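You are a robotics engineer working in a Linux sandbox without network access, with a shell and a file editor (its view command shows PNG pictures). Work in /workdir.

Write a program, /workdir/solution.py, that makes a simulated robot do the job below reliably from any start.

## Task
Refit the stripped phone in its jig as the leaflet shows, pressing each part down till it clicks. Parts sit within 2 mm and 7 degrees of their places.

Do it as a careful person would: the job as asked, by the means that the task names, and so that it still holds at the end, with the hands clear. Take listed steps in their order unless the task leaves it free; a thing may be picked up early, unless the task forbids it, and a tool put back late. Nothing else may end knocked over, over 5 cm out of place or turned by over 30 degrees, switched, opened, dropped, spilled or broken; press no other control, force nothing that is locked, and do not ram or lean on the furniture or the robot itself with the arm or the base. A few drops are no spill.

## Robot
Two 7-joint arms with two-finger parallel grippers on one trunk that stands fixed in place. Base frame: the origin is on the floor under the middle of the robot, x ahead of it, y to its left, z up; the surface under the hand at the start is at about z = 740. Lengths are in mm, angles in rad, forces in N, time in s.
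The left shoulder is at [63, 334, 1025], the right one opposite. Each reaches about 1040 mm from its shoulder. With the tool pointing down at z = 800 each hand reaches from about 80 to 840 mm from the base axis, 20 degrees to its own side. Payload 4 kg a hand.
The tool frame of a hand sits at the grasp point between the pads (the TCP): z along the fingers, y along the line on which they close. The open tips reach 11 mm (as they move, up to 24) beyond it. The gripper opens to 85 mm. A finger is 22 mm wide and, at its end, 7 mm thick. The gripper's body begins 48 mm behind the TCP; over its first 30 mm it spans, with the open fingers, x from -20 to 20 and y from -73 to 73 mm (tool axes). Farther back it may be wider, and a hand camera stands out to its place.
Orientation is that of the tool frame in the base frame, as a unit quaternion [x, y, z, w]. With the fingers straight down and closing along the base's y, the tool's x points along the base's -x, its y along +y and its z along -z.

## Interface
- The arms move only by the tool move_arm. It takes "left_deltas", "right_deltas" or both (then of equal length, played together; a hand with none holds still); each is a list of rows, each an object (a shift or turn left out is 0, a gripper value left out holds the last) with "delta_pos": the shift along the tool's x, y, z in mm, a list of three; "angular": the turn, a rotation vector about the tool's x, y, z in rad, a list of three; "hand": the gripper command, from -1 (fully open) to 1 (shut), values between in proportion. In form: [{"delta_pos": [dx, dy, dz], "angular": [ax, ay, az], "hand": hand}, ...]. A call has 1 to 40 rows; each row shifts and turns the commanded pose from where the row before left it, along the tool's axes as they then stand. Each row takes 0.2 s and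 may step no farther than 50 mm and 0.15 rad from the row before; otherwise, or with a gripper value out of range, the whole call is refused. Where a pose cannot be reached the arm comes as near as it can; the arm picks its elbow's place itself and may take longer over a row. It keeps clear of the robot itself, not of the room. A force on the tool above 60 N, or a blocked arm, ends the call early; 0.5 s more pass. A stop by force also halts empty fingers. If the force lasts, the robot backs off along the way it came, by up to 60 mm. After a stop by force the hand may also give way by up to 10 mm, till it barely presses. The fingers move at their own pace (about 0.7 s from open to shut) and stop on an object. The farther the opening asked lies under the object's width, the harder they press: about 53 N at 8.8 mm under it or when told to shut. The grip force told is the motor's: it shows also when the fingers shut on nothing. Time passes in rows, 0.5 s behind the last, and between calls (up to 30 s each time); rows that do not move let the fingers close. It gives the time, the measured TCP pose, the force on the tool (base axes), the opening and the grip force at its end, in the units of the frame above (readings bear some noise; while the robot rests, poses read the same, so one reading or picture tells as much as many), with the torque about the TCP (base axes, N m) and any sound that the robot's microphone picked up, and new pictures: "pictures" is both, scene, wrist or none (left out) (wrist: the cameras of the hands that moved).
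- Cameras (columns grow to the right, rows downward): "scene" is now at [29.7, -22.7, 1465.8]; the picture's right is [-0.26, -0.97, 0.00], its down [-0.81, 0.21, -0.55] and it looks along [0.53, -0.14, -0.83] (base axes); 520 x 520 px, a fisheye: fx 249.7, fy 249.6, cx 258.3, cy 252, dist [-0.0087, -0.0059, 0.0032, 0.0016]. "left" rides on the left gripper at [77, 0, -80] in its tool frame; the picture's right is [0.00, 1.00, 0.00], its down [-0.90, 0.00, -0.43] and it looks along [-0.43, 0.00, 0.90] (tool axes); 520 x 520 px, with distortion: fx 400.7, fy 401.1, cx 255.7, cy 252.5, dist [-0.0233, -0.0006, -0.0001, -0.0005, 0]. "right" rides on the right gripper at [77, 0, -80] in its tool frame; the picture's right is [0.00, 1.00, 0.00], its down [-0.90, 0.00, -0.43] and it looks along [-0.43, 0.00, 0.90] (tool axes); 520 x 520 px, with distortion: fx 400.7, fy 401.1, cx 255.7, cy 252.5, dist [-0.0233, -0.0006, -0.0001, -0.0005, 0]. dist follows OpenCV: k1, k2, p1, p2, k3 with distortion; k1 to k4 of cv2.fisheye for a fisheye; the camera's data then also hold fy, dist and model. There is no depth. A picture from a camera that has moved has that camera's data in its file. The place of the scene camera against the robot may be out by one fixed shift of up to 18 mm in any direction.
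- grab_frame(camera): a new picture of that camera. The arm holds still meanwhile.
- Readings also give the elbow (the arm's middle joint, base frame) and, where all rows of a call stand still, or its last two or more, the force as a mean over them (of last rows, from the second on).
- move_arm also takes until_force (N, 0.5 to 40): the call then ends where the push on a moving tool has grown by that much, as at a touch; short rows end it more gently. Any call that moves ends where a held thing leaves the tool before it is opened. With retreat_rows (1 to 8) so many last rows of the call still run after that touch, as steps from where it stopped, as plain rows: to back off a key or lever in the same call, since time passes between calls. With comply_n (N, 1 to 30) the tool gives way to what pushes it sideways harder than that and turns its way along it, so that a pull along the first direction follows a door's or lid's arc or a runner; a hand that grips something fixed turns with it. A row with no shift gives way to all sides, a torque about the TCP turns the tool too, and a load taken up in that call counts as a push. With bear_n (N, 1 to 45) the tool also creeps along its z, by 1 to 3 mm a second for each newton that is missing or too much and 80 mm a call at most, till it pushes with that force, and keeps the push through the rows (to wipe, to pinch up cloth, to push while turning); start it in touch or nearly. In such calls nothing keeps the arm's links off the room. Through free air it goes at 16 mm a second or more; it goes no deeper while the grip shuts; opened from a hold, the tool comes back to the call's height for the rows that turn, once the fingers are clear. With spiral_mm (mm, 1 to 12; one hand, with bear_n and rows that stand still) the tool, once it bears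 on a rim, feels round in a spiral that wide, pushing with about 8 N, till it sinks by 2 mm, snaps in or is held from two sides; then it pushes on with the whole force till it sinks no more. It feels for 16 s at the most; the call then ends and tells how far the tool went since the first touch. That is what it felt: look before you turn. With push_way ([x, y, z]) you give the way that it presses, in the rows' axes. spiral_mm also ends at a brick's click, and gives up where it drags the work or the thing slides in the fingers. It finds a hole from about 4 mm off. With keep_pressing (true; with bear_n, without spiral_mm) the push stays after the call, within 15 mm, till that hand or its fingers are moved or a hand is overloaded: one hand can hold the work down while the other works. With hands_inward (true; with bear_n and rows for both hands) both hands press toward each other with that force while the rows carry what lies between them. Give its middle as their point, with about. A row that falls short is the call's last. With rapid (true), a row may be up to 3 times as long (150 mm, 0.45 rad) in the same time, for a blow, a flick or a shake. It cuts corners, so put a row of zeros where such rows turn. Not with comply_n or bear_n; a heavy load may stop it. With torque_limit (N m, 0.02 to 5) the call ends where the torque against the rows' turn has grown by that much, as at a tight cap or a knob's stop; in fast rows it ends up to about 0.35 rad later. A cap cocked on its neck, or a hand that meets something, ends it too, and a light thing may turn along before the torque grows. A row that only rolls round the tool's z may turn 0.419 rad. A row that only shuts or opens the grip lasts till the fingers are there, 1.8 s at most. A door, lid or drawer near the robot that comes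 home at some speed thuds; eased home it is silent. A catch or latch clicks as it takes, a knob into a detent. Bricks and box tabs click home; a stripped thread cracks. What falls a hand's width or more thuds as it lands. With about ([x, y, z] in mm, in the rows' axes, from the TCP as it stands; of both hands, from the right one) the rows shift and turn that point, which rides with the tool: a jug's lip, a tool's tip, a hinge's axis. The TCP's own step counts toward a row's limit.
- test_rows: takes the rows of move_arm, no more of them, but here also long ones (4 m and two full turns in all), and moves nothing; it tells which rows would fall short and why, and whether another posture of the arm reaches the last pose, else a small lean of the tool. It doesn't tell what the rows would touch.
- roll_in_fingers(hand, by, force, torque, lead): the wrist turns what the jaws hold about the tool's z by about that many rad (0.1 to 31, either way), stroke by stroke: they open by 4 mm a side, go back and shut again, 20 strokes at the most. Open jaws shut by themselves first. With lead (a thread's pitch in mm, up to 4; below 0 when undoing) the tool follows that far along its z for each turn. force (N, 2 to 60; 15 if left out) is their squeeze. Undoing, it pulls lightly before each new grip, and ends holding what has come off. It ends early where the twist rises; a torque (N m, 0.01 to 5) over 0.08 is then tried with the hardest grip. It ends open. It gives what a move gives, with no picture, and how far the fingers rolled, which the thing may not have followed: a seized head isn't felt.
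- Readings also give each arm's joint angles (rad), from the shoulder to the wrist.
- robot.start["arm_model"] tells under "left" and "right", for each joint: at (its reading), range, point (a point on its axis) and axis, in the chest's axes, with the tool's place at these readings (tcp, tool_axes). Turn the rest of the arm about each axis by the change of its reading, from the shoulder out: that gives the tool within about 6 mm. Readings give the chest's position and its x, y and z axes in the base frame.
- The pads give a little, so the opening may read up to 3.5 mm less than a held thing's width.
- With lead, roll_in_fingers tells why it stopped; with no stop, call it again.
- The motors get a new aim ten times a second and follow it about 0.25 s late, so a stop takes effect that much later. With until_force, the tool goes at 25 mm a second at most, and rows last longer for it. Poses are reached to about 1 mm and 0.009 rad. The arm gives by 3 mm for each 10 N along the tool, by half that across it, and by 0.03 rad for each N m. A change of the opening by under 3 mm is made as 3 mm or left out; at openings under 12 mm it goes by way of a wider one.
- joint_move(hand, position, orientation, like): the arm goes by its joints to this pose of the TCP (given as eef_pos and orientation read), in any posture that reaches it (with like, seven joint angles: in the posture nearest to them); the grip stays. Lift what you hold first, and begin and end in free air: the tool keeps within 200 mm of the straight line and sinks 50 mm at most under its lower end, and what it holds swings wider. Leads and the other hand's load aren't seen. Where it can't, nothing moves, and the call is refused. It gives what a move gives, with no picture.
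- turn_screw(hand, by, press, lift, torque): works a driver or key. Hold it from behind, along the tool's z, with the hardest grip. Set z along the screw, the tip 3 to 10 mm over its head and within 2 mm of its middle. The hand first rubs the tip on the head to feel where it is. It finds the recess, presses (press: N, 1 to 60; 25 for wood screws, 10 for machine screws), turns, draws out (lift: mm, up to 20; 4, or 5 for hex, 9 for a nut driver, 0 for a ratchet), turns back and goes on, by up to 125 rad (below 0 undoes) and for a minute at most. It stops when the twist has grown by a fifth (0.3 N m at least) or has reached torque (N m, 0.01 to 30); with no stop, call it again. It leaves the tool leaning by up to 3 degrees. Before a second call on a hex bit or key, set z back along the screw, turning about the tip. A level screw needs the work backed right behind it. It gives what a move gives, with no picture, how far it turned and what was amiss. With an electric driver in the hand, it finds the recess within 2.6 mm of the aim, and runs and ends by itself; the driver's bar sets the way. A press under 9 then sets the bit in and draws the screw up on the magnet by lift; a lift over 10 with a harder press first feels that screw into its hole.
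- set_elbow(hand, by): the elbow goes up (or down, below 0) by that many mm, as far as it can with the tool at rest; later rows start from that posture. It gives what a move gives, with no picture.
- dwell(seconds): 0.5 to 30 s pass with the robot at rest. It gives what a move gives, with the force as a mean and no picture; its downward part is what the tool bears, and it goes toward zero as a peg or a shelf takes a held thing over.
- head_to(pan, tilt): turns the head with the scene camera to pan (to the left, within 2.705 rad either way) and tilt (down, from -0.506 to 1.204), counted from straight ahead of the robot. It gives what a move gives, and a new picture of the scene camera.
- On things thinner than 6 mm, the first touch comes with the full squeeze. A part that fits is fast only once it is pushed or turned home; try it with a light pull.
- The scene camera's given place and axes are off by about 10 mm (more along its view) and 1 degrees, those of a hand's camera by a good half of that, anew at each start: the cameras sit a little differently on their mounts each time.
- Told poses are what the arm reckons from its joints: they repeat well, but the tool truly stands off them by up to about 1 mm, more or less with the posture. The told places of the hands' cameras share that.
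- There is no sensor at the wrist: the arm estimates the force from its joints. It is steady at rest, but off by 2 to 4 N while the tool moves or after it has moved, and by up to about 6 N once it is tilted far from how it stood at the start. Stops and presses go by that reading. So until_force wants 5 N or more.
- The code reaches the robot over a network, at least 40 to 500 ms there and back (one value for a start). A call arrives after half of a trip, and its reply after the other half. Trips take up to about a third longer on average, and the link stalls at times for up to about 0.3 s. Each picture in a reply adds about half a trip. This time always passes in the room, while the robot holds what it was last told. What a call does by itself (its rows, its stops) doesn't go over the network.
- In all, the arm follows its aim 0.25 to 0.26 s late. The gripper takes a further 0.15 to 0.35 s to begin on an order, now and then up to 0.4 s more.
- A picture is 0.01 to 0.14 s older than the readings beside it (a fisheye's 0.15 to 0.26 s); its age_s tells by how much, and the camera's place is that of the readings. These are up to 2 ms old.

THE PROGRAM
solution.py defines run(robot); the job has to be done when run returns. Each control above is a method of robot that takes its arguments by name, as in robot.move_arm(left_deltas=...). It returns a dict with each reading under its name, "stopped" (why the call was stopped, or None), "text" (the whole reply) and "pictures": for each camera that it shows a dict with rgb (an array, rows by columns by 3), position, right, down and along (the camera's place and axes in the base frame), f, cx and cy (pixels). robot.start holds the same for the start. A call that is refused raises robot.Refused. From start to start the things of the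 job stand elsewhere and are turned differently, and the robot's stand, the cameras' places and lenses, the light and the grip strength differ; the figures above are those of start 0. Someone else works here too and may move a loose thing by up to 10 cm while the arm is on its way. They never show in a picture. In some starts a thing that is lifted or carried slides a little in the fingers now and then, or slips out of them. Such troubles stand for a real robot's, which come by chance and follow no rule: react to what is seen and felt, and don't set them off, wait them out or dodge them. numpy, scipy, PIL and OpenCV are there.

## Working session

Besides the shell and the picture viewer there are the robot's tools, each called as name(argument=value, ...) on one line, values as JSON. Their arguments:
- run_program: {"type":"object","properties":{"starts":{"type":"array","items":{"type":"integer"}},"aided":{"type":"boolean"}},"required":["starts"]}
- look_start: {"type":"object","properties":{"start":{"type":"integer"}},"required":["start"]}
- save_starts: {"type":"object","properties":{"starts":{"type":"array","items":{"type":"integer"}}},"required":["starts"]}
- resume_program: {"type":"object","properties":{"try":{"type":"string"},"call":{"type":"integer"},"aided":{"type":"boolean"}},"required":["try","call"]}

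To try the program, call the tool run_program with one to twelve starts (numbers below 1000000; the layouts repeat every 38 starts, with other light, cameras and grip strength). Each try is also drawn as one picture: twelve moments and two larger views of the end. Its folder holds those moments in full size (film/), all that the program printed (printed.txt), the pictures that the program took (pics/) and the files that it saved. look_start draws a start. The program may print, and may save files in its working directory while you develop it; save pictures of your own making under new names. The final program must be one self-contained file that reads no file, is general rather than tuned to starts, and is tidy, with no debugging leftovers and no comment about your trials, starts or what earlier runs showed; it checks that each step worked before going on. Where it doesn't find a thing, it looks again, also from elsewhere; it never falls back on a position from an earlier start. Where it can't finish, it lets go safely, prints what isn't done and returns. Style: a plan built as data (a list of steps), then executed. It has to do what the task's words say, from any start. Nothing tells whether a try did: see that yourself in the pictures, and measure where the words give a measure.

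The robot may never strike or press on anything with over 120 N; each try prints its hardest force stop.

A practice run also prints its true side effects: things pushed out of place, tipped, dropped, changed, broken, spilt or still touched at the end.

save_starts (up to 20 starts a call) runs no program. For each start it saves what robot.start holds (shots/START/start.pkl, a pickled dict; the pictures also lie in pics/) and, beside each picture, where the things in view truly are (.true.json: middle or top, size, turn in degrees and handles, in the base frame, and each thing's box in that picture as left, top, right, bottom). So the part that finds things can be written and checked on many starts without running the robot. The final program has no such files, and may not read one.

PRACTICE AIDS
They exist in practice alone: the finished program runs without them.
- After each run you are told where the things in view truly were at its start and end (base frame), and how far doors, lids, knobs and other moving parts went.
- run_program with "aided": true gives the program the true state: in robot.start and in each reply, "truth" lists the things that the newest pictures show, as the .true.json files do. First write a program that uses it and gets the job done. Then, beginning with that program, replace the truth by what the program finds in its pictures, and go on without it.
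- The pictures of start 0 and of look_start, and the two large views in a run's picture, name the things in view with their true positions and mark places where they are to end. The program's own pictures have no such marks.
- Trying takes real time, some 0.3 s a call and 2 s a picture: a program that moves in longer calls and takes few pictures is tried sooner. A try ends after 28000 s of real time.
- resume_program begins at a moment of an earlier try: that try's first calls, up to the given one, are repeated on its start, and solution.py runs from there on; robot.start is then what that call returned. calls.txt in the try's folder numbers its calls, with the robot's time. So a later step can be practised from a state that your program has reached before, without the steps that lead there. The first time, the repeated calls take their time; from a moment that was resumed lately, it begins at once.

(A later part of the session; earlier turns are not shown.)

```bash
cd /workdir/dev/src; cat 50_work.py; cat ../dbg.py
```

```text
# ---------------------------------------------------------------- the work

class Unfinished(Exception):
    """A step that cannot be done."""


class Fitter:
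    def __init__(self, robot):
        self.sounds = []
        self.arms = [Arm(robot, side, self.sounds) for side in ("right", "left")]
        self.bench, self.active, self.surveys = None, None, 0
        self.load, self.tried = np.zeros((0, 3)), []

    # ------------------------------------------------------------ getting about

    def skin(self, arm):
        return np.r_[hand_skin(round(min(arm.opening, 85)), 0), self.load]

    def park(self):
        """Take the working arm back to its resting pose and posture."""
        arm, self.active = self.active, None
        if arm:
            self.travel(arm, arm.rest)
            arm.swing(arm.rest)

    def use(self, arm):
        if self.active is not arm or arm.strayed:
            self.park()
        self.active = arm

    def over(self, arm, tool):
        """The tool raised or lowered to the height at which it travels."""
        points = carry(tool, self.skin(arm))
        lift = self.bench.phone[2, 3] + CLEAR - points[:, 2].min()
        return raised(tool, np.clip(self.bench.relief().lift(points) + 4, lift, lift + 20))

    def rise(self, arm):
        clear = self.over(arm, arm.aim)
        if clear[2, 3] > arm.aim[2, 3] + 2:
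            arm.move(clear, step=12)

    def travel(self, arm, goal):
        """Go to a pose in the clear, by a way nearer to the robot where the straight one is not free."""
        step = 25 if len(self.load) else 45
        if self.bench is None:
            arm.move(goal, step=step)
            return
        self.rise(arm)
        relief, skin = self.bench.relief(), self.skin(arm)
        for back, up in ((0, 0), (0, 20), (60, 20), (120, 30), (200, 40), (280, 60)):
            limit = max(arm.aim[0, 3], goal[0, 3]) - back
            stops = [pose((min(0, limit - end[0, 3]), 0, up)) @ end for end in (arm.aim, goal) if up] + [goal]
            ways = [tool for start, end in zip([arm.aim] + stops, stops) for tool in arm.path(start, end, 12)]
            if all(relief.lift(carry(tool, skin)) < -1 for tool in ways):
                for stop in stops:
                    arm.move(stop, step=step)
                return
        raise Trouble("there is no free way")

    # ------------------------------------------------------------ looking

    def scan(self, arm, near=None):
        """Pictures of the arm's half of the table, or of its part near a place; from other places each time."""
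        shift, views = (0, 1, -1)[self.surveys % 3], []
        for row, (x, forward) in enumerate(((500, -0.3), (600, 0), (680, 0.35))):
            for side in (400, 200, 0)[::(-1) ** row]:
                x_seen, y = x + 250 * forward, -arm.sign * min(side + 60 * shift, 420)
                if near is None or (abs(near[:2, 3] - (x_seen, y)) < (220, 170)).all():
                    views.append(viewing((x - 35 * abs(shift), y, 990), forward))
        pictures = []
        if views:
            self.park()
            arm.grip(85)
            for view in views:
                arm.swing(view)
                pictures.append(arm.look())
            arm.swing(arm.rest)
        return pictures

    def begin(self):
        """Look over the table, calibrate both hand cameras and chart what lies there."""
        for arm in self.arms:
            arm.swing(arm.rest)
        for _ in range(3):
            scans = {arm: self.scan(arm) for arm in self.arms}
            self.surveys += 1
            hands = {}
            for arm, pictures in scans.items():
                balance(arm.camera, pictures)
                hands[arm] = find_fingers(arm.camera, pictures)
            pictures = sum(scans.values(), [])
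            score, rough = Chart(pictures, flat(630, 0, 760), (500, 700), 3.0).spot(PHONE)[0]
            fits = []
            for arm in self.arms[::-1] if score > 0.9 else []:
                self.use(arm)
                close = []
                for offset in ((0, 45, 200), (0, -45, 200), (-10, 0, 145)):
                    self.travel(arm, viewing(rough[:3, 3] + offset))
                    close.append(arm.look())
                fits.append(calibrate(hands[arm], close, rough))
            if fits and all(share > 0.45 for _, share in fits):
                self.bench = Bench(flat(*(fits[0][0] + fits[1][0])[:3, 3] / 2, yaw_of(fits[0][0] + fits[1][0])))
                self.bench.chart_stands(pictures)
                self.bench.chart_parts(pictures, SEARCH_ORDER, [(JIG, self.bench.phone)])
                return
        raise Unfinished("the phone is not to be seen")

    def search(self, shape, attempt):
        """Look for a part anew: first around where it was missed, then over the whole table."""
        bench = self.bench
        near = bench.missed[shape][0] if attempt == 0 and bench.missed[shape] else None
        pictures = [picture for arm in self.arms for picture in self.scan(arm, near)]
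        self.surveys += 1
        if near is not None:
            bench.chart_parts(pictures, [shape], [] if bench.over_phone(near) else [(JIG, bench.phone)])
        else:
            bench.chart_stands(pictures)
            bench.chart_parts(pictures, [step.shape for step in PLAN if step not in bench.fitted], [(JIG, bench.phone)] * (attempt % 2))

    def inspect(self, move):
        """Measure a part and its neighbours in two pictures from over where a move begins; gives whether it is there."""
        arm = move.arm
        self.use(arm)
        self.rise(arm)
        if abs(arm.opening - move.opening) > 3:
            arm.grip(move.opening)
        skin, relief = self.skin(arm), self.bench.relief()
        over = self.over(arm, move.tool)
        ahead = flat(0, 0, 0, yaw_of(over))[:3, :3]
        others = [pose(ahead @ shift) @ over for shift in ((-50, 0, 0), (-30, 35, 10), (-30, -35, 10), (0, 45, 15),
                                                           (0, -45, 15), (35, 0, 20), (0, 0, 40))]
        others = [other for other in others if arm.reaches(other) and relief.lift(carry(other, skin)) < -3]
        pictures = []
        for view in others[:1] + [over]:
            self.travel(arm, view)
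            pictures.append(arm.look())
        return self.bench.observe(move.step.shape, pictures)

    # ------------------------------------------------------------ deciding

    def choose(self, step):
        """The best next move for a part: press it, take it, or first shift it or what is in its way."""
        bench, arms, place = self.bench, self.arms, self.bench.loose[step.shape]
        just_pressed = self.tried and self.tried[-1].step is step and self.tried[-1].kind == "press"
        moves = list(taking_moves(bench, arms, step, place, bench.relief(without=[step.shape])))
        if bench.is_set_in(step) and not (just_pressed and cheapest(moves)):
            return cheapest(pressing_moves(bench, arms, step, step.presses[0]))
        best = cheapest(moves, self.tried)
        if (best is None or best.cost > 4) and not bench.over_phone(place):
            best = cheapest([*moves, *sliding_moves(bench, arms, step), *clearing_moves(bench, arms, step)], self.tried)
        return best or cheapest(looking_moves(bench, arms, step), self.tried)

    def advance(self, step):
        """Look at a part from where the next move begins, anew if that changes the choice, and make the move."""
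        move = self.choose(step)
        for _ in range(2):
            if move is None:
                self.bench.miss(step.shape)
                return
            try:
                seen = self.inspect(move)
            except Trouble as trouble:
                print(f"{move.step.name}: {trouble}")
                self.tried.append(move._replace(kind="look"))
                return
            if not seen:
                self.tried.append(move._replace(kind="look"))
                self.bench.miss(move.step.shape)
                return
            looked, move = move, self.choose(step)
            if move and alike(looked, move):
                break
        if move:
            self.make(move)

    def make(self, move):
        """Carry out a move; where it goes wrong, the hand lets go and the part is looked at anew."""
        actions = {"seat": self.transfer, "aside": self.transfer, "drag": self.slide, "push": self.slide, "press": self.press}
        try:
            if move.kind not in actions:
                raise Trouble("there is no way to take it")
            self.use(move.arm)
            actions[move.kind](move)
        except Trouble as trouble:
            print(f"{move.step.name}: {trouble}")
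            self.let_go()
        self.tried.append(move)

    def fit(self, step):
        """Bring one part to its seat and press it home."""
        searches = 0
        for _ in range(MOST_MOVES):
            if step.shape in self.bench.loose:
                self.advance(step)
                searches *= bool(self.bench.missed[step.shape])
            elif searches < MOST_SEARCHES:
                self.search(step.shape, searches)
                searches += 1
            if step in self.bench.fitted:
                return
        raise Unfinished(f"the {step.name} could not be " + ("fitted" if step.shape in self.bench.loose else "found"))

    # ------------------------------------------------------------ handling

    @property
    def clicked(self):
        """Whether the part in work has been heard to snap in, and not to come loose again."""
        return [sound for sound in self.sounds if sound in ("snap", "pop")][-1:] == ["snap"]

    def check_hold(self, arm, grip):
        if arm.squeeze < 5 or abs(arm.opening - grip.width) > 3.6:
            raise Trouble("the part is not in the fingers")

    def approach(self, move, opening, within):
        """Bring the fingers, at that opening, to just over where a move begins."""
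        arm = move.arm
        if abs(arm.opening - opening) > 1.5:
            arm.grip(opening)
        self.travel(arm, self.over(arm, move.tool))
        arm.settle(raised(move.tool, 8), (within, within, 2))

    def pick(self, move):
        """Feel for the ground beside a part and take it; gives its pose in the tool."""
        arm, tool = move.arm, move.tool
        self.approach(move, move.opening, 0.1 * (move.opening - move.grip.width))
        gap, higher = -self.bench.relief(without=[move.step.shape]).lift(carry(tool, hand_skin(move.opening, 0))), 0
        if gap < 3 and arm.feel(6, raised(tool, -10)):
            higher = max(-1.5, arm.tool[2, 3] - tool[2, 3] + gap + 0.3)
            if higher > 2.2:
                raise Trouble("something is in the way of the fingers")
        arm.settle(raised(tool, higher), (1.2, 1.2, 0.45))
        arm.grip(move.grip.width - 4)
        self.check_hold(arm, move.grip)
        return pose((inverse(arm.tool) @ raised(tool, higher))[:3, 3] * (1, 0, 1)) @ move.held

    def transfer(self, move):
        """Pick a part up and put it where the move says."""
        arm, shape = move.arm, move.step.shape
        held = self.pick(move)
        self.sounds.clear()
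        self.load = carry(held, shape.solids.skin(4))
        del self.bench.loose[shape]
        try:
            self.rise(arm)
            self.check_hold(arm, move.grip)
            held = self.set_in(move, held) if move.kind == "seat" else self.lay_aside(move, held)
            self.check_hold(arm, move.grip)
        finally:
            self.bench.release(shape, arm.tool @ held)
        arm.grip(move.grip.width + 4)
        self.load = self.load[:0]
        self.rise(arm)

    def set_in(self, move, held):
        """Measure the held part against the phone and lower it into its pocket; gives its pose in the tool."""
        arm, step, bench = move.arm, move.step, self.bench
        self.travel(arm, self.over(arm, bench.seat(step) @ inverse(held)))
        self.check_hold(arm, move.grip)
        score, held = bench.observe_held(step.shape, held, arm.look())
        if score < 0.1 and not any(old.step is step and old.kind == "seat" for old in self.tried):
            print(f"{step.name}: it does not sit in the fingers as it should")
            return self.lay_aside(move, held)
        goal = raised(bench.seat(step), PROUD) @ inverse(held)
        for _ in range(3):
            arm.settle(raised(goal, 6))
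            arm.feel(8, raised(goal, -10))
            if self.clicked or norm((arm.tool - goal)[:2, 3]) < 0.9:
                break
        return held

    def lay_aside(self, move, held):
        """Lay the held part on bare mat, where both arms reach it; gives its pose in the tool."""
        arm, shape, relief = move.arm, move.step.shape, self.bench.relief()
        spots = relief.free_spots(shape.size.max() / 2 + 24)
        spots = spots[np.argsort(norm(spots - (510, 0)) + 0.3 * norm(spots - arm.tool[:2, 3]))]
        for spot in spots[:200]:
            options = []
            for yaw in np.arange(8) * PI / 4:
                tool = pitched(yaw, move.pitch)
                tool = pose((*(spot - carry(tool @ held, (0, 0, shape.height / 2))[:2]), 0)) @ tool
                tool = raised(tool, self.bench.table - carry(tool, self.skin(arm))[:, 2].min())
                if relief.lift(carry(tool, hand_skin(move.grip.width, 9))) < 1.5:
                    options.append((effort(arm, tool) + 0.2 * abs(wrap(yaw - bearing(arm.aim)[0])), yaw, tool))
            if options and min(options)[0] < math.inf:
                tool = min(options)[2]
                self.travel(arm, self.over(arm, tool))
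                arm.move(raised(tool, 7), step=12)
                arm.feel(6, raised(tool, -5))
                return held
        raise Trouble("there is no room to lay the part down")

    def slide(self, move):
        """Shift a part with shut fingers, which bear lightly on it or on the ground behind it."""
        arm, shape = move.arm, move.step.shape
        self.approach(move, 0, 1)
        if not arm.feel(6, raised(move.tool, -8)) or arm.tool[2, 3] > move.tool[2, 3] + 3:
            raise Trouble("the fingers do not touch down where they should")
        start = raised(move.tool, arm.tool[2, 3] - move.tool[2, 3] - (3 if move.kind == "drag" else 1.5))
        arm.feel(25, start, pose(move.shift) @ start)
        self.bench.loose[shape] = pose((*(arm.tool - start)[:2, 3], 0)) @ self.bench.loose[shape]
        if move.kind == "push":
            arm.move(pose(3 * UP - 3 * move.shift / norm(move.shift)) @ arm.aim)
        self.rise(arm)

    def press(self, move):
        """Press a part that lies in its pocket, harder by degrees, till it clicks."""
        step, arm = move.step, move.arm
        for press in step.presses:
            move = cheapest(pressing_moves(self.bench, [arm], step, press))
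            if move is None:
                continue
            self.approach(move, press.opening, 1)
            if not arm.feel(8, raised(move.tool, -10)):
                raise Trouble("it is not in its pocket")
            touch = arm.aim
            for force in PRESS_FORCES:
                arm.bear(force)
                if self.clicked or arm.tool[2, 3] < touch[2, 3] - 4:
                    break
            arm.move(touch, step=6)
            self.rise(arm)
            if self.clicked:
                del self.bench.loose[step.shape]
                self.bench.fitted.append(step)
                self.sounds.clear()
                return
        raise Trouble("it does not click")

    def let_go(self):
        """Set down whatever the working hand holds, and rise clear."""
        arm = self.active
        if len(self.load) and arm.squeeze > 5:
            arm.feel(6, raised(arm.aim, -60))
        if arm.squeeze > 5 or len(self.load):
            arm.grip(min(85, arm.opening + 8))
        self.load = self.load[:0]
        if self.bench:
            self.rise(arm)


def run(robot):
    fitter, left_to_do = Fitter(robot), list(PLAN)
    try:
        fitter.begin()
        for step in PLAN:
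            fitter.fit(step)
            left_to_do.remove(step)
            print(f"{step.name}: clicked home")
    except (Unfinished, Trouble, robot.Refused) as reason:
        print(f"Stopped: {reason}. Not fitted: {', '.join(step.name for step in left_to_do)}.")
    try:
        if fitter.active:
            fitter.let_go()
            fitter.park()
    except (Trouble, robot.Refused) as reason:
        print(f"The hand could not be taken back to its rest: {reason}.")


# ================================================================ development wrapper
import pickle, time
np.set_printoptions(precision=2, suppress=True, linewidth=200)
TRUE={'small camera':'small camera','large camera':'large camera','buzzer':'buzzer motor','earpiece':'earpiece','main board':'main board','camera clamp':'camera clamp','speaker':'speaker box','charging board':'charging board','battery':'flat battery pack','ribbon':'ribbon link','plug guard':'plug guard'}
STEP={s.shape:s for s in PLAN}; G={'n':0,'T':{},'log':[],'pic':0}
def say(*a): print(f"[{G['n']}]",*a)
def P(p): return f"({p[0,3]:.1f},{p[1,3]:.1f},{p[2,3]:.1f} y{math.degrees(yaw_of(p)):.1f} t{math.degrees(tilt_of(p)):.0f})"
def TT(shape):
    t=G['T'].get(TRUE[STEP[shape].name]); return '' if not t else f"true({t['centre'][0]:.0f},{t['centre'][1]:.0f},{t['foot_top_z'][0]:.0f} y{t['yaw']:.0f} t{t['tilt']:.0f})"
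def REL(b,shape,p):
    o=inverse(b.seat(STEP[shape]))@p
    return f"rel({o[0,3]:.2f},{o[1,3]:.2f},{o[2,3]:.2f} y{math.degrees(wrap(yaw_of(o),2*PI/shape.symmetry)):.1f} t{math.degrees(tilt_of(o)):.1f})" if norm(o[:2,3])<25 else ''
class Spy:
    def __init__(s,r): s.r=r; s.start=r.start; s.Refused=r.Refused; s.note(r.start)
    def note(s,r):
        for t in r.get('truth') or []: G['T'][t['name']]=t
    def __getattr__(s,n):
        def f(**k):
            r=getattr(s.r,n)(**k); G['n']+=1; s.note(r); h=[l for l in r['text'].split('\n') if l.startswith('heard') or 'reach' in l]
            if h or (r.get('stopped') and 'until_force' not in k): say('   ',n,[x[:60] for x in h],'' if 'as much as was asked' in (r.get('stopped') or '') else r.get('stopped'))
            G['last']=r; return r
        return f
def wrap_method(cls,name,after):
    old=getattr(cls,name)
    def new(*a,**k):
        r=old(*a,**k); after(r,*a,**k); return r
    setattr(cls,name,new)
def state(b): return dict(phone=b.phone,table=b.table,loose={STEP[k].name:v for k,v in b.loose.items()},fitted=[s.name for s in b.fitted],stands={['GREY_BOARD','BEIGE_BOARD','LEAFLET'][[GREY_BOARD,BEIGE_BOARD,LEAFLET].index(k)]:v for k,v in b.stands.items()})
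def rec(kind,b,pics,**k): G['log'].append(dict(kind=kind,n=G['n'],state=state(b),truth=dict(G['T']),pics=[(p.data,p.camera.offset,p.camera.gain,list(p.camera.drifts[:12]),p.opening) for p in pics],**k))
_measure=measure
def measure(pictures,shape,guess,cover,doubt):
    r=_measure(pictures,shape,guess,cover,doubt)
    if G.get('close'): say('  measure',STEP[shape].name,f'{r.score:.2f}',*((P(r.place),TT(shape),REL(G['F'].bench,shape,r.place)) if r.place is not None else ()))
    return r
_obs=Bench.observe
def _o(b,shape,pics):
    rec('observe',b,pics,name=STEP[shape].name); G['close']=1
    try: return _obs(b,shape,pics)
    finally: G['close']=0
Bench.observe=_o
_oh=Bench.observe_held
def _h(b,shape,held,pic):
    rec('held',b,[pic],name=STEP[shape].name,held=held); R=_oh(b,shape,held,pic); r=R.place; d=r@inverse(held)
    say(f'  held {R.score:.2f} shift',r[:3,3]-held[:3,3],'turn',np.degrees(turn_of(d)).round(1),'phone',P(b.phone),TT(shape)); return R
Bench.observe_held=_h
_cp=Bench.chart_parts
def _c(b,pics,shapes,screens=()):
    rec('survey',b,pics,shapes=[STEP[s].name for s in shapes],screens=len(screens)); say('survey',len(pics),'pictures'); _cp(b,pics,shapes,screens)
Bench.chart_parts=_c
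_nl=Bench.next_lead
def _n(b,shape):
    L=list(b.leads[shape]); _nl(b,shape); say('  lead',STEP[shape].name,P(L[0].place) if L else None,TT(shape),*[f'{l.score:.2f}' for l in L])
Bench.next_lead=_n
def _show(m): return 'none' if m is None else f"{m.step.name} {m.kind} {m.arm.side} cost {m.cost:.2f} open {m.opening:.0f}"+(f" w {m.grip.width} put {m.pitch}" if m.grip else '')+(f" by {m.shift[:2].round()}" if m.shift is not None else '')+f" lean {norm(bearing(m.tool)[1]):.2f} at {m.tool[:3,3].round(1)} yaw {wrap(bearing(m.tool)[0]):.2f}"
wrap_method(Fitter,'choose',lambda r,f,s:say(' choose',_show(r)))
_make=Fitter.make
def _m(f,m): say('MAKE',m.step.name,m.kind); _make(f,m); say('  after',TT(m.step.shape),P(f.bench.loose[m.step.shape]) if m.step.shape in f.bench.loose else '')
Fitter.make=_m
wrap_method(Arm,'bear',lambda r,a,force:say(f'    bear F{force}',a.tool[:3,3].round(1),'F',a.force))
wrap_method(Arm,'feel',lambda r,a,force,*g:say(f'    feel F{force}',r,'miss',(a.tool-g[-1])[:3,3],'z %.1f'%a.tool[2,3]))
_grip=Arm.grip
def _g(a,o):
    was=a.opening; _grip(a,o)
    if o>0 and (a.squeeze>3 or G.get('pick') and o<was-7): say(f'    grip {o:.1f} -> {a.opening} {a.squeeze}N z {a.tool[2,3]:.1f}')
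Arm.grip=_g
_pick=Fitter.pick
def _p(f,m):
    G['pick']=1
    try: return _pick(f,m)
    finally: G['pick']=0
Fitter.pick=_p
_init=Fitter.__init__
def _i(f,r): _init(f,r); G['F']=f
Fitter.__init__=_i
wrap_method(Fitter,'begin',lambda r,f:pickle.dump((state(f.bench),[(a.camera.offset,a.camera.gain,a.camera.drifts[:12]) for a in f.arms]),open('begin.pkl','wb')))
_run=run
def run(robot):
    try: _run(Spy(robot))
    finally: pickle.dump(G['log'],open('log.pkl','wb')); print('END'+' '*3000)
```

```bash
cd /workdir/dev/src; cat 20_picture.py 25_finding.py; cat ../pl.sh ../sum.sh ../v_log.py ../ed.py
```

```text
# ---------------------------------------------------------------- pictures

def sample(image, pixels):
    """The image's values at these pixels; 0 outside it."""
    spots = np.ascontiguousarray(pixels, np.float32).reshape(-1, 2)
    count = len(spots)
    spots = np.concatenate([spots, np.zeros((-count % 512, 2), np.float32)]).reshape(-1, 512, 2)
    values = cv2.remap(image, spots, None, cv2.INTER_LINEAR)
    return values.reshape(-1, *image.shape[2:])[:count].reshape(*pixels.shape[:-1], *image.shape[2:])


class Camera:
    """What is learnt about a hand camera: how it truly sits, how its told place is off, its colour cast."""

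    def __init__(self):
        self.offset, self.drifts, self.gain = np.eye(4), [], np.ones(3, np.float32)

    @property
    def fingers(self):
        """The tool's pose in the camera's frame."""
        return inverse(CAMERA_MOUNT @ self.offset)


class Picture:
    def __init__(self, data, camera, opening):
        self.data, self.camera, self.opening = data, camera, opening
        left, _, right = np.linalg.svd(np.c_[data["right"], data["down"], data["along"]])
        self.told = pose(data["position"])
        self.told[:3, :3] = left @ right

    @property
    @lru_cache(maxsize=6)
    def image(self):
        return cv2.GaussianBlur(self.data["rgb"].astype(np.float32), (0, 0), 0.6) * self.camera.gain

    @property
    def frame(self):
        return pose(-np.mean(self.camera.drifts[:12], 0)) @ self.told @ self.camera.offset

    def pixels(self, points):
        """Where points given in the camera's frame show."""
        depth = np.maximum(points[..., 2], 1.0)
        x, y = np.clip(points[..., 0] / depth, -2, 2), np.clip(points[..., 1] / depth, -2, 2)
        k1, k2, p1, p2, k3 = self.data["dist"]
        r = x * x + y * y
        bend = 1 + r * (k1 + r * (k2 + r * k3))
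        return np.stack([self.data["f"] * (x * bend + 2 * p1 * x * y + p2 * (r + 2 * x * x)) + self.data["cx"],
                         self.data["fy"] * (y * bend + p1 * (r + 2 * y * y) + 2 * p2 * x * y) + self.data["cy"]], -1)

    def grain_at(self, seen):
        """How large a pixel is at a pose given in the camera's frame."""
        return norm(seen[:3, 3]) / self.data["f"]

    def within(self, pixels, border):
        return ((pixels > border) & (pixels < np.array(self.image.shape[1::-1]) - 1 - border)).all(-1)

    def hidden(self, points, things=()):
        """Which points, given in the camera's frame, lie behind the gripper or one of the things (shape, pose)."""
        screens = [(gripper(round(self.opening, 1)), inverse(self.camera.fingers), 0.7)]
        screens += [(shape.solids, inverse(place) @ self.frame, 0.0) for shape, place in things]
        hidden = np.zeros(len(points), bool)
        for boxes, frame, margin in screens:
            local, bounds = carry(frame, points), Boxes([boxes.corners.min((0, 1)), boxes.corners.max((0, 1))])
            near = np.flatnonzero(bounds.hide(local, frame[:3, 3], margin))
            for first in range(0, len(near), 3000):
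                batch = near[first:first + 3000]
                hidden[batch] |= boxes.hide(local[batch], frame[:3, 3], margin)
        return hidden


SHADES = (0.0, 0.2, 0.4, 0.6)     # how much darker things may look, on a log scale


def tones(rgb):
    """Brightness on a log scale, and a vector whose direction is the hue and whose length is the saturation."""
    red, green, blue = np.moveaxis(np.asarray(rgb, np.float32), -1, 0)
    light = (red + green + blue) / 3 + 10
    return np.stack([np.log(light), (red - green) / 2 ** 0.5 / light, (red + green - 2 * blue) / 6 ** 0.5 / light], -1)


def agreement(values, colour, shade=0.0):
    """How well tones, taken in a shade that deep, agree with a colour: from 0 to 1."""
    rgb, lights, saturations = COLOURS[colour]
    hue = tones(rgb)[1:] / norm(tones(rgb)[1:])
    light, along, across = values[..., 0] + shade, values[..., 1:] @ hue, values[..., 1] * hue[1] - values[..., 2] * hue[0]
    usual = np.clip(along, *saturations)
    misses = ((light - np.clip(light, *np.log(np.add(lights, 10)).tolist())) / 0.13) ** 2
    misses += ((along - usual) ** 2 + across ** 2) / (0.03 + 0.1 * usual + 1.5 * np.exp(-light)) ** 2
    return 1 / (1 + misses / 8) ** 2


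class Chart:
    """Pictures laid out on a plane, a cell to a pixel; each cell comes from the picture that sees it best."""

    def __init__(self, pictures, plane, size, cell, cover=()):
        self.plane, self.cell = plane, cell
        self.axes = [np.arange(-int(s / 2 / cell), int(s / 2 / cell) + 1) * cell for s in size]
        grid = np.stack(np.meshgrid(*self.axes, 0.0), -1).reshape(-1, 3)
        rgb, nearest = np.zeros((len(grid), 3), np.float32), np.full(len(grid), np.inf)
        for picture in pictures:
            points = carry(inverse(picture.frame) @ plane, grid)
            pixels, distance = picture.pixels(points), norm(points)
            use = np.flatnonzero(picture.within(pixels, 1) & (distance < nearest))
            use = use[~picture.hidden(points[use], cover)]
            if len(use):
                blur = 0.4 * cell * picture.data["f"] / np.median(distance[use])
                rgb[use], nearest[use] = sample(cv2.GaussianBlur(picture.image, (0, 0), blur), pixels[use]), distance[use]
        self.rgb = rgb.reshape(len(self.axes[1]), -1, 3)
        self.seen = np.isfinite(nearest).reshape(self.rgb.shape[:2])
        self.tones, self.matches, self.grounds = tones(self.rgb), {}, {}
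        self.shade = max(SHADES, key=lambda shade: sum(agreement(self.tones[::4, ::4], colour, shade).sum() for colour in GROUNDS))

    def match(self, colour):
        if colour not in self.matches:
            self.matches[colour] = self.seen * agreement(self.tones, colour, self.shade)
        return self.matches[colour]

    def ground(self, colour):
        """The match with a colour, where much of it lies around."""
        if colour not in self.grounds:
            around, seen = (cv2.blur(np.float32(layer), (int(60 / self.cell) | 1,) * 2) for layer in (self.match(colour), self.seen))
            self.grounds[colour] = self.match(colour) * np.clip(around / (seen + 1e-3) / 0.15 - 0.7, 0, 1)
        return self.grounds[colour]

    @cached_property
    def grain(self):
        """How strongly, and which way, the colour changes at each cell."""
        light = np.log(self.rgb + 40)
        dx, dy = cv2.Sobel(light, -1, 1, 0) / 8, cv2.Sobel(light, -1, 0, 1) / 8
        xx, yy, xy = (cv2.GaussianBlur((a * b).sum(2), (0, 0), 0.6) for a, b in ((dx, dx), (dy, dy), (dx, dy)))
        scale = cv2.erode(self.seen.astype(np.uint8), np.ones((5, 5))) / (xx + yy + 0.05 ** 2)
        return [(xx - yy) * scale, 2 * xy * scale]

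    def spot(self, shape, count=1, yaws=None):
        """The best places for a shape lying with its top in the plane, as (score, pose)."""
        if yaws is None:
            steps = max(6, round(norm(shape.size) * 1.2 / self.cell / shape.symmetry))
            yaws = np.arange(steps) * 2 * PI / shape.symmetry / steps
        ground = np.max([self.ground(colour) for colour in shape.grounds], 0)
        layers = np.dstack([self.match(colour) - ground for colour in shape.colours] + self.grain).astype(np.float32)
        half = len(shape.pattern(self.cell)) // 2
        layers = np.pad(layers, ((half, half), (half, half), (0, 0)))
        best, turns, found = np.full(self.seen.shape, -9, np.float32), np.zeros(self.seen.shape), []
        for yaw in yaws:
            scores = cv2.matchTemplate(layers, shape.turned_pattern(self.cell, yaw), cv2.TM_CCORR)
            turns[scores > best], best = yaw, np.maximum(best, scores)
        for _ in range(count):
            row, column = np.unravel_index(best.argmax(), best.shape)
            place = flat(self.axes[0][column], self.axes[1][row], -shape.face, turns[row, column])
            found.append((float(best[row, column]), self.plane @ place))
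            cv2.circle(best, (int(column), int(row)), int(0.6 * shape.size.max() / self.cell), -9.0, -1)
        return found


def find_edges(picture, shape, seen, reach, cover=()):
    """Look for the shape's visible edges within reach (pixels) of where the pose 'seen' puts them.

    Gives the edges' points, their normals in the picture, where along these they were found,
    their weights, their strengths (about 0 to 1), and whether they lie between two known colours."""
    points, along, weight, change = shape.edges
    eye = inverse(seen)[:3, 3]
    in_camera = carry(seen, points)
    pixels = picture.pixels(in_camera)
    keep = picture.within(pixels, reach + 3) & ~shape.solids.hide(points, eye, -0.12)
    if not isinstance(shape, Fingers):
        keep &= ~picture.hidden(in_camera, [thing for thing in cover if thing[0] is not shape])
    points, weight, change, pixels = points[keep], weight[keep], change[keep], pixels[keep]
    way = picture.pixels(carry(seen, points + 0.5 * along[keep])) - pixels
    way /= norm(way)[:, None] + 1e-9
    normal = np.c_[way[:, 1], -way[:, 0]]
    if not len(points):
        return points, normal, weight, weight, weight, change.any(1)
    steps = np.arange(-reach - 1.5, reach + 1.6, 0.5)
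    line = pixels[:, None] + steps[:, None] * normal[:, None]
    profile = sum(sample(picture.image, line + side * way[:, None]) for side in (-1, 0, 1)) / 3
    slope = profile[:, 4:] - profile[:, :-4]
    rise = np.where(change.any(1)[:, None], np.maximum((slope * change[:, None]).sum(2), 0), norm(slope))
    steps = steps[2:-2]
    peak = (rise[:, 1:-1] >= rise[:, :-2]) & (rise[:, 1:-1] > rise[:, 2:])
    merit = peak * np.sqrt(rise[:, 1:-1]) * np.exp(-0.5 * (steps[1:-1] / reach) ** 2)
    rows, best = np.arange(len(points)), merit.argmax(1) + 1
    before, at, after = rise[rows, best - 1], rise[rows, best], rise[rows, best + 1]
    shift = steps[best] + 0.25 * np.clip((before - after) / np.minimum(before - 2 * at + after, -1e-6), -1, 1)
    strength = peak.any(1) * at ** 2 / (at ** 2 + 14.0 ** 2)
    return points, normal, (pixels * normal).sum(1) + shift, weight, strength, change.any(1)


def adjust(views, poses, spread, reaches=(4, 3, 2, 1.5), cover=()):
    """Fit unknowns, each within about its spread of 0, so that shapes lie on the edges in pictures.

    views lists (picture, shape); poses(values) gives each shape's pose in that picture's camera.
    Gives the values and, for each view, the share of the visible edges that is met."""
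    spread = np.array(spread, float)
    values = np.zeros(len(spread))
    for reach in reaches:
        found = [find_edges(picture, shape, seen, reach, cover) for (picture, shape), seen in zip(views, poses(values))]

        def misses(trial):
            return np.concatenate([(picture.pixels(carry(seen, points)) * normal).sum(1) - target for
                                   (picture, _), seen, (points, normal, target, *_) in zip(views, poses(trial), found)])

        miss = misses(values)
        slopes = np.stack([misses(values + 1e-4 * unit * spread) - miss for unit in np.eye(len(spread))], 1) / 1e-4
        trust = np.concatenate([weight * strength for *_, weight, strength, _ in found])
        change = np.zeros(len(spread))
        for _ in range(4):
            weighted = slopes.T * trust / (1 + ((miss + slopes @ change) / (0.3 * reach)) ** 2) ** 2
            change = -np.linalg.solve(weighted @ slopes + np.eye(len(spread)), weighted @ miss + values / spread)
        values = values + change * spread
    shares = []
    for (picture, _), seen, (points, normal, target, weight, strength, marked) in zip(views, poses(values), found):
        miss = (picture.pixels(carry(seen, points)) * normal).sum(1) - target
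        met = weight * strength * np.exp(-0.5 * miss ** 2 / (0.6 ** 2 + (0.25 / picture.grain_at(seen)) ** 2))
        kinds = [marked, ~marked]
        shares.append(blend([met[kind].sum() / (weight[kind].sum() + 2) for kind in kinds], [weight[kind].sum() for kind in kinds]))
    return values, np.array(shares)
# ---------------------------------------------------------------- finding things

def balance(camera, pictures):
    """Set the camera's gains so that the mat, which fills most of these pictures, gets its own colour."""
    rgb = np.concatenate([picture.data["rgb"][:320:4, ::4].reshape(-1, 3) for picture in pictures])
    red, green, blue = rgb.T + 15.0
    greenish = rgb[(red < 0.89 * green) & (blue < 1.05 * green) & (green > 55)]
    camera.gain = np.float32(COLOURS["mat"][0] / np.median(greenish if len(greenish) else rgb, 0))


def find_fingers(camera, pictures):
    """Place the camera roughly by the fingers, which alone stay dark in all these pictures.

    Gives the picture of the brightest values and the fingers' outline."""
    hand = Picture({**pictures[0].data, "rgb": np.max([p.data["rgb"] for p in pictures], 0)}, camera, pictures[0].opening)
    outline, nominal = Fingers(hand.opening), inverse(CAMERA_MOUNT)
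    points = carry(nominal, outline.edges[0][::2])
    way = hand.pixels(carry(nominal, (outline.edges[0] + outline.edges[1])[::2])) - hand.pixels(points)
    outward = 3 * np.c_[way[:, 1], -way[:, 0]] / norm(way)[:, None]
    shifts = np.mgrid[-15:15.1, -15:15.1, -24:24.1:2].reshape(3, -1).T
    pixels, light = hand.pixels(points + shifts[:, None]), np.minimum(hand.image.mean(2), 110)
    contrast = np.sqrt(np.maximum(sample(light, pixels + outward) - sample(light, pixels - outward), 0))
    camera.offset = pose(-shifts[(contrast * hand.within(pixels, 4)).sum(1).argmax()])
    return hand, outline


def calibrate(hand, pictures, phone):
    """Learn how a camera sits: its place from the fingers, its turn from close pictures of the phone.

    Gives the phone's pose and the smallest share of edges that is met."""
    camera = pictures[0].camera
    fingers = camera.fingers
    phone = Chart(pictures, phone, (220, 140), 1.0).spot(PHONE, yaws=np.arange(-10, 11) * 0.01)[0][1]

    def poses(values):
        camera.offset = inverse(fingers @ nudge(values) @ CAMERA_MOUNT)
        return [camera.fingers] + [inverse(picture.frame) @ phone @ nudge(values[6:]) for picture in pictures]

    values, shares = adjust([hand] + [(picture, PHONE) for picture in pictures], poses,
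                            [2, 2, 2, .01, .01, .01, 2, 2, 2, .002, .002, .02], (8, 6, 4, 3, 2, 1.5, 1.5))
    poses(values)
    return phone @ nudge(values[6:]), shares.min()


Find = namedtuple("Find", "score place")
NOTHING = Find(0.0, None)
SURE = 0.45     # a find with this score is taken to be the thing


def best_of(finds):
    return max(finds, key=lambda find: find.score, default=NOTHING)


def distinct(finds):
    """The finds without those that lie where an earlier one does."""
    kept = []
    for find in finds:
        kept += [find] * all(norm((find.place - other.place)[:2, 3]) > 15 for other in kept)
    return kept


def blend(shares, weights):
    """A mean that any poor share pulls down."""
    return math.exp(np.average(np.log(np.add(shares, 0.03)), weights=np.add(weights, 1e-9))) - 0.03


def likeness(picture, shape, place, cover):
    """How well the colours of the shape's top agree with the picture, and what share of the top shows."""
    points, colours, room = shape.paint
    seen = inverse(picture.frame) @ place
    pixels = picture.pixels(carry(seen, points))
    shown = picture.within(pixels, 2) & ~shape.solids.hide(points, inverse(seen)[:3, 3], -0.1)
    shown &= ~picture.hidden(carry(seen, points), [thing for thing in cover if thing[0] is not shape])
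    values = tones(sample(picture.image, pixels))
    sharp = shown * np.minimum(1, room / (3 * picture.grain_at(seen))) ** 2
    areas = {colour: sharp * (colours == colour) + 1e-9 for colour in shape.colours}
    scores = [blend([min(1, np.average(agreement(values, colour, shade), weights=area) / 0.8) for colour, area in areas.items()],
                    [area.sum() ** 0.5 for area in areas.values()]) for shade in SHADES]
    return max(scores) * shown.any(), shown.mean()


def fit_shape(pictures, shape, start, spread, cover, reaches=(7, 5, 3.5, 2.5, 2)):
    """Fit a shape to pictures from a rough pose, and score the fit from 0 to 1."""
    frames = [inverse(picture.frame) for picture in pictures]
    values, shares = adjust([(picture, shape) for picture in pictures],
                            lambda values: [frame @ start @ nudge(values) for frame in frames], spread, reaches, cover)
    place = start @ nudge(values)
    colour, shown = np.array([likeness(picture, shape, place, cover) for picture in pictures]).T
    edges = (shares * shown).sum() / (shown.sum() + 1e-9)
    return Find(edges * colour.max() ** 0.5 * min(1.0, shown.max() + 0.3), place)


def measure(pictures, shape, guess, cover, doubt):
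    """Find a part near a guess in close pictures, however it lies; doubt(pose) is taken off the score of a pose."""
    middle, spreads = carry(guess, (0, 0, shape.height / 2)), {False: [2, 2, 4, 1e-4, 1e-4, 0.1], True: [2, 2, 4, 0.15, 0.15, 0.1]}

    def starts(model, leans, rises, reach):
        spots = []
        for lean, rise, picture in product(leans, rises, pictures):
            plane = pose(middle + rise * UP, (*lean, 0)) @ pose(UP * (model.face - model.height / 2))
            spots += Chart([picture], plane, [shape.size.max() + 2 * reach] * 2, max(0.7, shape.size.max() / 25)).spot(model)
        return [place for _, place in sorted(spots, key=lambda spot: -spot[0])[:max(3, len(spots) // 4)]]

    def fit(model, places, askew, own=np.eye(4)):
        finds = [fit_shape(pictures, model, place, spreads[askew], cover) for place in places]
        return best_of(Find(score - doubt(place @ own), place @ own) for score, place in finds)

    level = [flat(*(middle - UP * shape.height / 2), yaw_of(guess))]
    best = fit(shape, level + starts(shape, [(0, 0)], (-5, 0, 5), 25), False)
    if best.score > 0.4:
        middle, level = carry(best.place, (0, 0, shape.height / 2)), [best.place]
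    leans = [tilt * np.array([math.cos(way), math.sin(way)]) for tilt in (0.35, 0.75) for way in np.arange(8) * PI / 4]
    best = best_of([best, fit(shape, level + [guess] + starts(shape, leans, (0,), 14), True)])
    if best.score < 0.5:
        best = best_of([best] + [fit(model, starts(model, [(0, 0)], (0,), 14), False, own) for model, own in shape.tumbled])
    return best
#!/bin/bash
# pl.sh dir [pattern to drop]
grep -v "^END\|${2:-XXXX}" /workdir/runs/$1*/printed.txt | sed 's/^[^:]*printed.txt://; s/  */ /g' | cut -c1-165 | uniq
#!/bin/bash
# sum.sh RUN: per start, clicks and trouble lines
for d in /workdir/runs/$1_start*; do s=${d##*start}; echo "== $s (L$((s%38))) clicks $(grep -c 'clicked home' $d/printed.txt) moves $(grep -c 'MAKE' $d/printed.txt) surveys $(grep -c 'survey' $d/printed.txt) pops $(grep -c 'pop' $d/printed.txt) calls $(wc -l < $d/calls.txt) $(grep MAKE $d/printed.txt | awk '{print $NF}' | grep -v 'seat\|press' | sort | uniq -c | tr -s ' \n' ' ')"; grep -v "^\[\|^END\|clicked home" $d/printed.txt | uniq -c | sed 's/^ *//' | cut -c1-120; done
exec(open('/workdir/dev/rl.py').read())
# v_log.py RUN n1 n2 ...: pictures of the log entries nearest to these call numbers, cropped round the part
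L=runlog(sys.argv[1]); ims=[]
for a in sys.argv[2:]:
    e=min(L,key=lambda e:abs(e['n']-int(a))); b=bench(e); sh=STEP[e['name']].shape
    for p in pics(e)[-2:]:
        c=b.loose[sh][:3,3] if e['kind']=='observe' else (p.frame@p.camera.fingers@e['held'])[:3,3]
        u,v=p.pixels(carry(inverse(p.frame),c)); H=int(os.environ.get('H',90))
        im=cv2.getRectSubPix(p.data['rgb'],(2*H,2*H),(float(u),float(v))); im=cv2.resize(im,(320,320),interpolation=cv2.INTER_CUBIC)
        ims.append(label(im,f"{e['n']} {e['kind']} {e['name']}"))
mont(ims,min(4,len(ims)),'/tmp/a.png')
def sub(f,a,b):
    import glob
    p=glob.glob('/workdir/dev/src/'+f+'*')[0]; s=open(p).read(); assert s.count(a)==1,(f,a,s.count(a)); open(p,'w').write(s.replace(a,b))
def between(f,a,b,new):
    import glob
    p=glob.glob('/workdir/dev/src/'+f+'*')[0]; s=open(p).read(); i=s.index(a); j=s.index(b,i) if b else len(s); open(p,'w').write(s[:i]+new+s[j:])
```

```bash
cd /workdir; dev/pl.sh 034_start173 | tail -75 | cut -c1-220; ls runs/034_start173 runs/034_start173/film
```

```text
[355] choose charging board press left cost 0.18 open 34 lean 0.00 at [657.3 30.7 789.3] yaw 1.57
[363] measure charging board 0.59 (657.9,34.5,761.4 y-90.7 t0) true(658,35,761 y-92 t0) rel(-0.12,0.75,1.24 y-0.9 t0.0)
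[363] choose charging board press left cost 0.15 open 34 lean 0.00 at [657.2 30.4 789.8] yaw 1.57
[363] MAKE charging board press
[371] feel F8 True miss [-0.09 -0.11 9.91] z 789.7
[372] bear F18 [657.2 30.4 788.8] F [-3.4 0.9 18.4]
[373] bear F24 [657. 30.4 788.3] F [-1.8 0.5 22.6]
[374] move_arm ['heard: snap'] None
[374] bear F30 [656.7 30.6 787.8] F [-4.1 2.7 30.4]
[376] after true(657,35,760 y-91 t0) 
charging board: clicked home
[376] choose battery seat right cost 3.52 open 63 w 53.6 put 0.1 lean 0.10 at [ 704. -139.7 774.5] yaw -1.34
[384] measure battery 0.82 (700.8,-125.6,751.0 y-77.2 t0) true(701,-126,752 y-77 t0) 
[384] choose battery seat right cost 2.72 open 63 w 53.6 put 0.1 lean 0.10 at [ 703.6 -137.6 774.2] yaw -1.35
[384] MAKE battery seat
[389] grip 49.6 -> 54.1 17.0N z 774.2
[392] held 0.74 shift [0.24 0.19 0.03] turn [-0.9 0.6 -0.2] phone (676.2,95.2,759.9 y-90.1 t0) true(676,85,775 y-90 t0)
[394] feel F8 True miss [ 0.37 0.26 11.06] z 784.4
[397] after true(676,86,761 y-90 t0) (676.6,86.5,762.0 y-90.1 t0)
[397] choose battery press left cost 0.88 open 63 lean 0.00 at [676.2 86.2 790.2] yaw -1.57
[405] measure battery 0.78 (675.8,86.2,760.6 y-90.0 t0) true(676,86,761 y-90 t0) rel(0.27,0.13,0.60 y-0.1 t0.0)
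[405] choose battery press left cost 0.08 open 63 lean 0.00 at [675.7 86.5 790.3] yaw -1.57
[405] MAKE battery press
[413] feel F8 True miss [-0.41 -0.07 9.47] z 789.8
[414] bear F18 [675.4 86.2 789.7] F [-4.1 0.9 17.6]
[415] bear F24 [675.3 86.3 789.6] F [-4.5 0.5 23.4]
[416] bear F30 [675.1 86.2 789.5] F [-3.1 0.8 28.9]
[417] bear F35 [674.9 86.3 789.4] F [-2.8 0.1 33.9]
[418] bear F40 [674.7 86.2 789.3] F [-1.5 1.8 38. ]
[419] move_arm ['heard: snap'] None
[419] bear F44 [674.4 86.3 788.7] F [-4.1 2.1 43.9]
[421] after true(676,86,760 y-90 t0) 
battery: clicked home
[421] choose ribbon aside right cost 6.80 open 21 w 11.8 put 0 lean 0.07 at [ 780.8 -183.4 776.9] yaw 1.79
[429] measure ribbon 0.67 (772.6,-139.8,750.7 y102.7 t0) true(773,-140,752 y-77 t0) 
[429] choose ribbon seat right cost 4.03 open 21 w 11.8 put -0.2 lean 0.21 at [760.8 -96.1 778.6] yaw 1.80
[433] measure ribbon 0.76 (772.4,-140.5,750.9 y102.9 t0) true(773,-140,752 y-77 t0) 
[433] choose ribbon seat right cost 3.75 open 21 w 11.8 put -0.2 lean 0.21 at [760.3 -96.2 778.6] yaw 1.80
[433] MAKE ribbon seat
[440] grip 7.8 -> 11.9 25.7N z 778.8
[443] held 0.75 shift [ 0.03 0.09 -0. ] turn [-0.2 0. -0.1] phone (675.9,94.2,759.4 y-90.0 t0) true(657,86,774 y-90 t4)
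[445] feel F8 True miss [0.5 0.43 9.74] z 788.7
[448] after true(657,85,763 y-91 t0) (657.2,84.6,761.9 y-90.2 t0)
[448] choose ribbon press left cost 0.80 open 21 lean 0.00 at [656.9 84.3 790.8] yaw -1.57
[456] measure ribbon 0.75 (656.6,85.2,762.3 y-90.8 t0) true(657,85,763 y-91 t0) rel(-0.01,-0.42,1.17 y-1.0 t0.0)
[456] choose ribbon press left cost 0.00 open 21 lean 0.00 at [657. 85.2 791. ] yaw -1.57
[456] MAKE ribbon press
[464] feel F8 True miss [ 0.87 -0.06 9.99] z 791.0
[465] move_arm ['heard: snap'] None
[465] bear F18 [657.5 85.4 790.2] F [-1.8 0.3 16.8]
[466] move_arm ['heard: pop'] None
[467] move_arm ['heard: snap'] None
[467] after true(657,85,762 y-91 t1) 
ribbon: clicked home
[467] choose plug guard seat left cost 1.59 open 28 w 18.5 put 0 lean 0.00 at [545.5 403.8 765.5] yaw -1.00
[468] move_arm ['heard: pop'] None
[473] measure plug guard 0.81 (546.9,400.8,739.3 y122.4 t0) true(547,401,740 y-58 t0) 
[473] choose plug guard seat left cost 0.80 open 28 w 18.5 put 0 lean 0.00 at [545.1 403.6 765.3] yaw -1.00
[473] MAKE plug guard seat
[476] feel F6 True miss [0.3 0.21 8.42] z 763.7
[480] grip 14.5 -> 18.4 22.1N z 765.0
[483] held 0.54 shift [-0. -0.1 0. ] turn [-0. 0.1 -0.1] phone (675.3,95.4,759.9 y-90.2 t0) true(656,129,773 y-90 t0)
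[489] feel F8 True miss [ 0.93 -0.76 10.7 ] z 788.7
[495] feel F8 True miss [ 0.43 -0.86 11.8 ] z 789.8
[499] feel F8 True miss [ 0.13 -0.46 11.9 ] z 789.9
[502] after true(657,129,764 y-91 t0) (656.6,129.3,763.4 y-90.5 t0)
[502] choose plug guard press left cost 0.01 open 28 lean 0.00 at [656.5 129.7 792.4] yaw -1.57
[508] measure plug guard 0.81 (656.3,130.0,764.4 y-90.3 t0) true(657,129,764 y-91 t0) rel(0.25,-0.09,2.47 y-0.4 t0.0)
[508] choose plug guard press left cost 0.01 open 28 lean 0.00 at [656.4 130.3 792.4] yaw -1.57
[508] MAKE plug guard press
[514] feel F8 True miss [ 1.03 -0.2 10.58] z 793.0
[515] move_arm ['heard: snap'] None
[515] bear F18 [656.8 130.2 791.2] F [-1.4 0.3 15.7]
[517] after true(656,129,763 y-91 t0) 
plug guard: clicked home
runs/034_start173:
begin.pkl
calls.txt
film
film.png
log.pkl
pics
printed.txt
solution.py

runs/034_start173/film:
00_0s.png
01_30s.png
02_67s.png
03_91s.png
04_151s.png
05_212s.png
06_264s.png
07_372s.png
08_463s.png
09_578s.png
10_796s.png
11_862s.png
```

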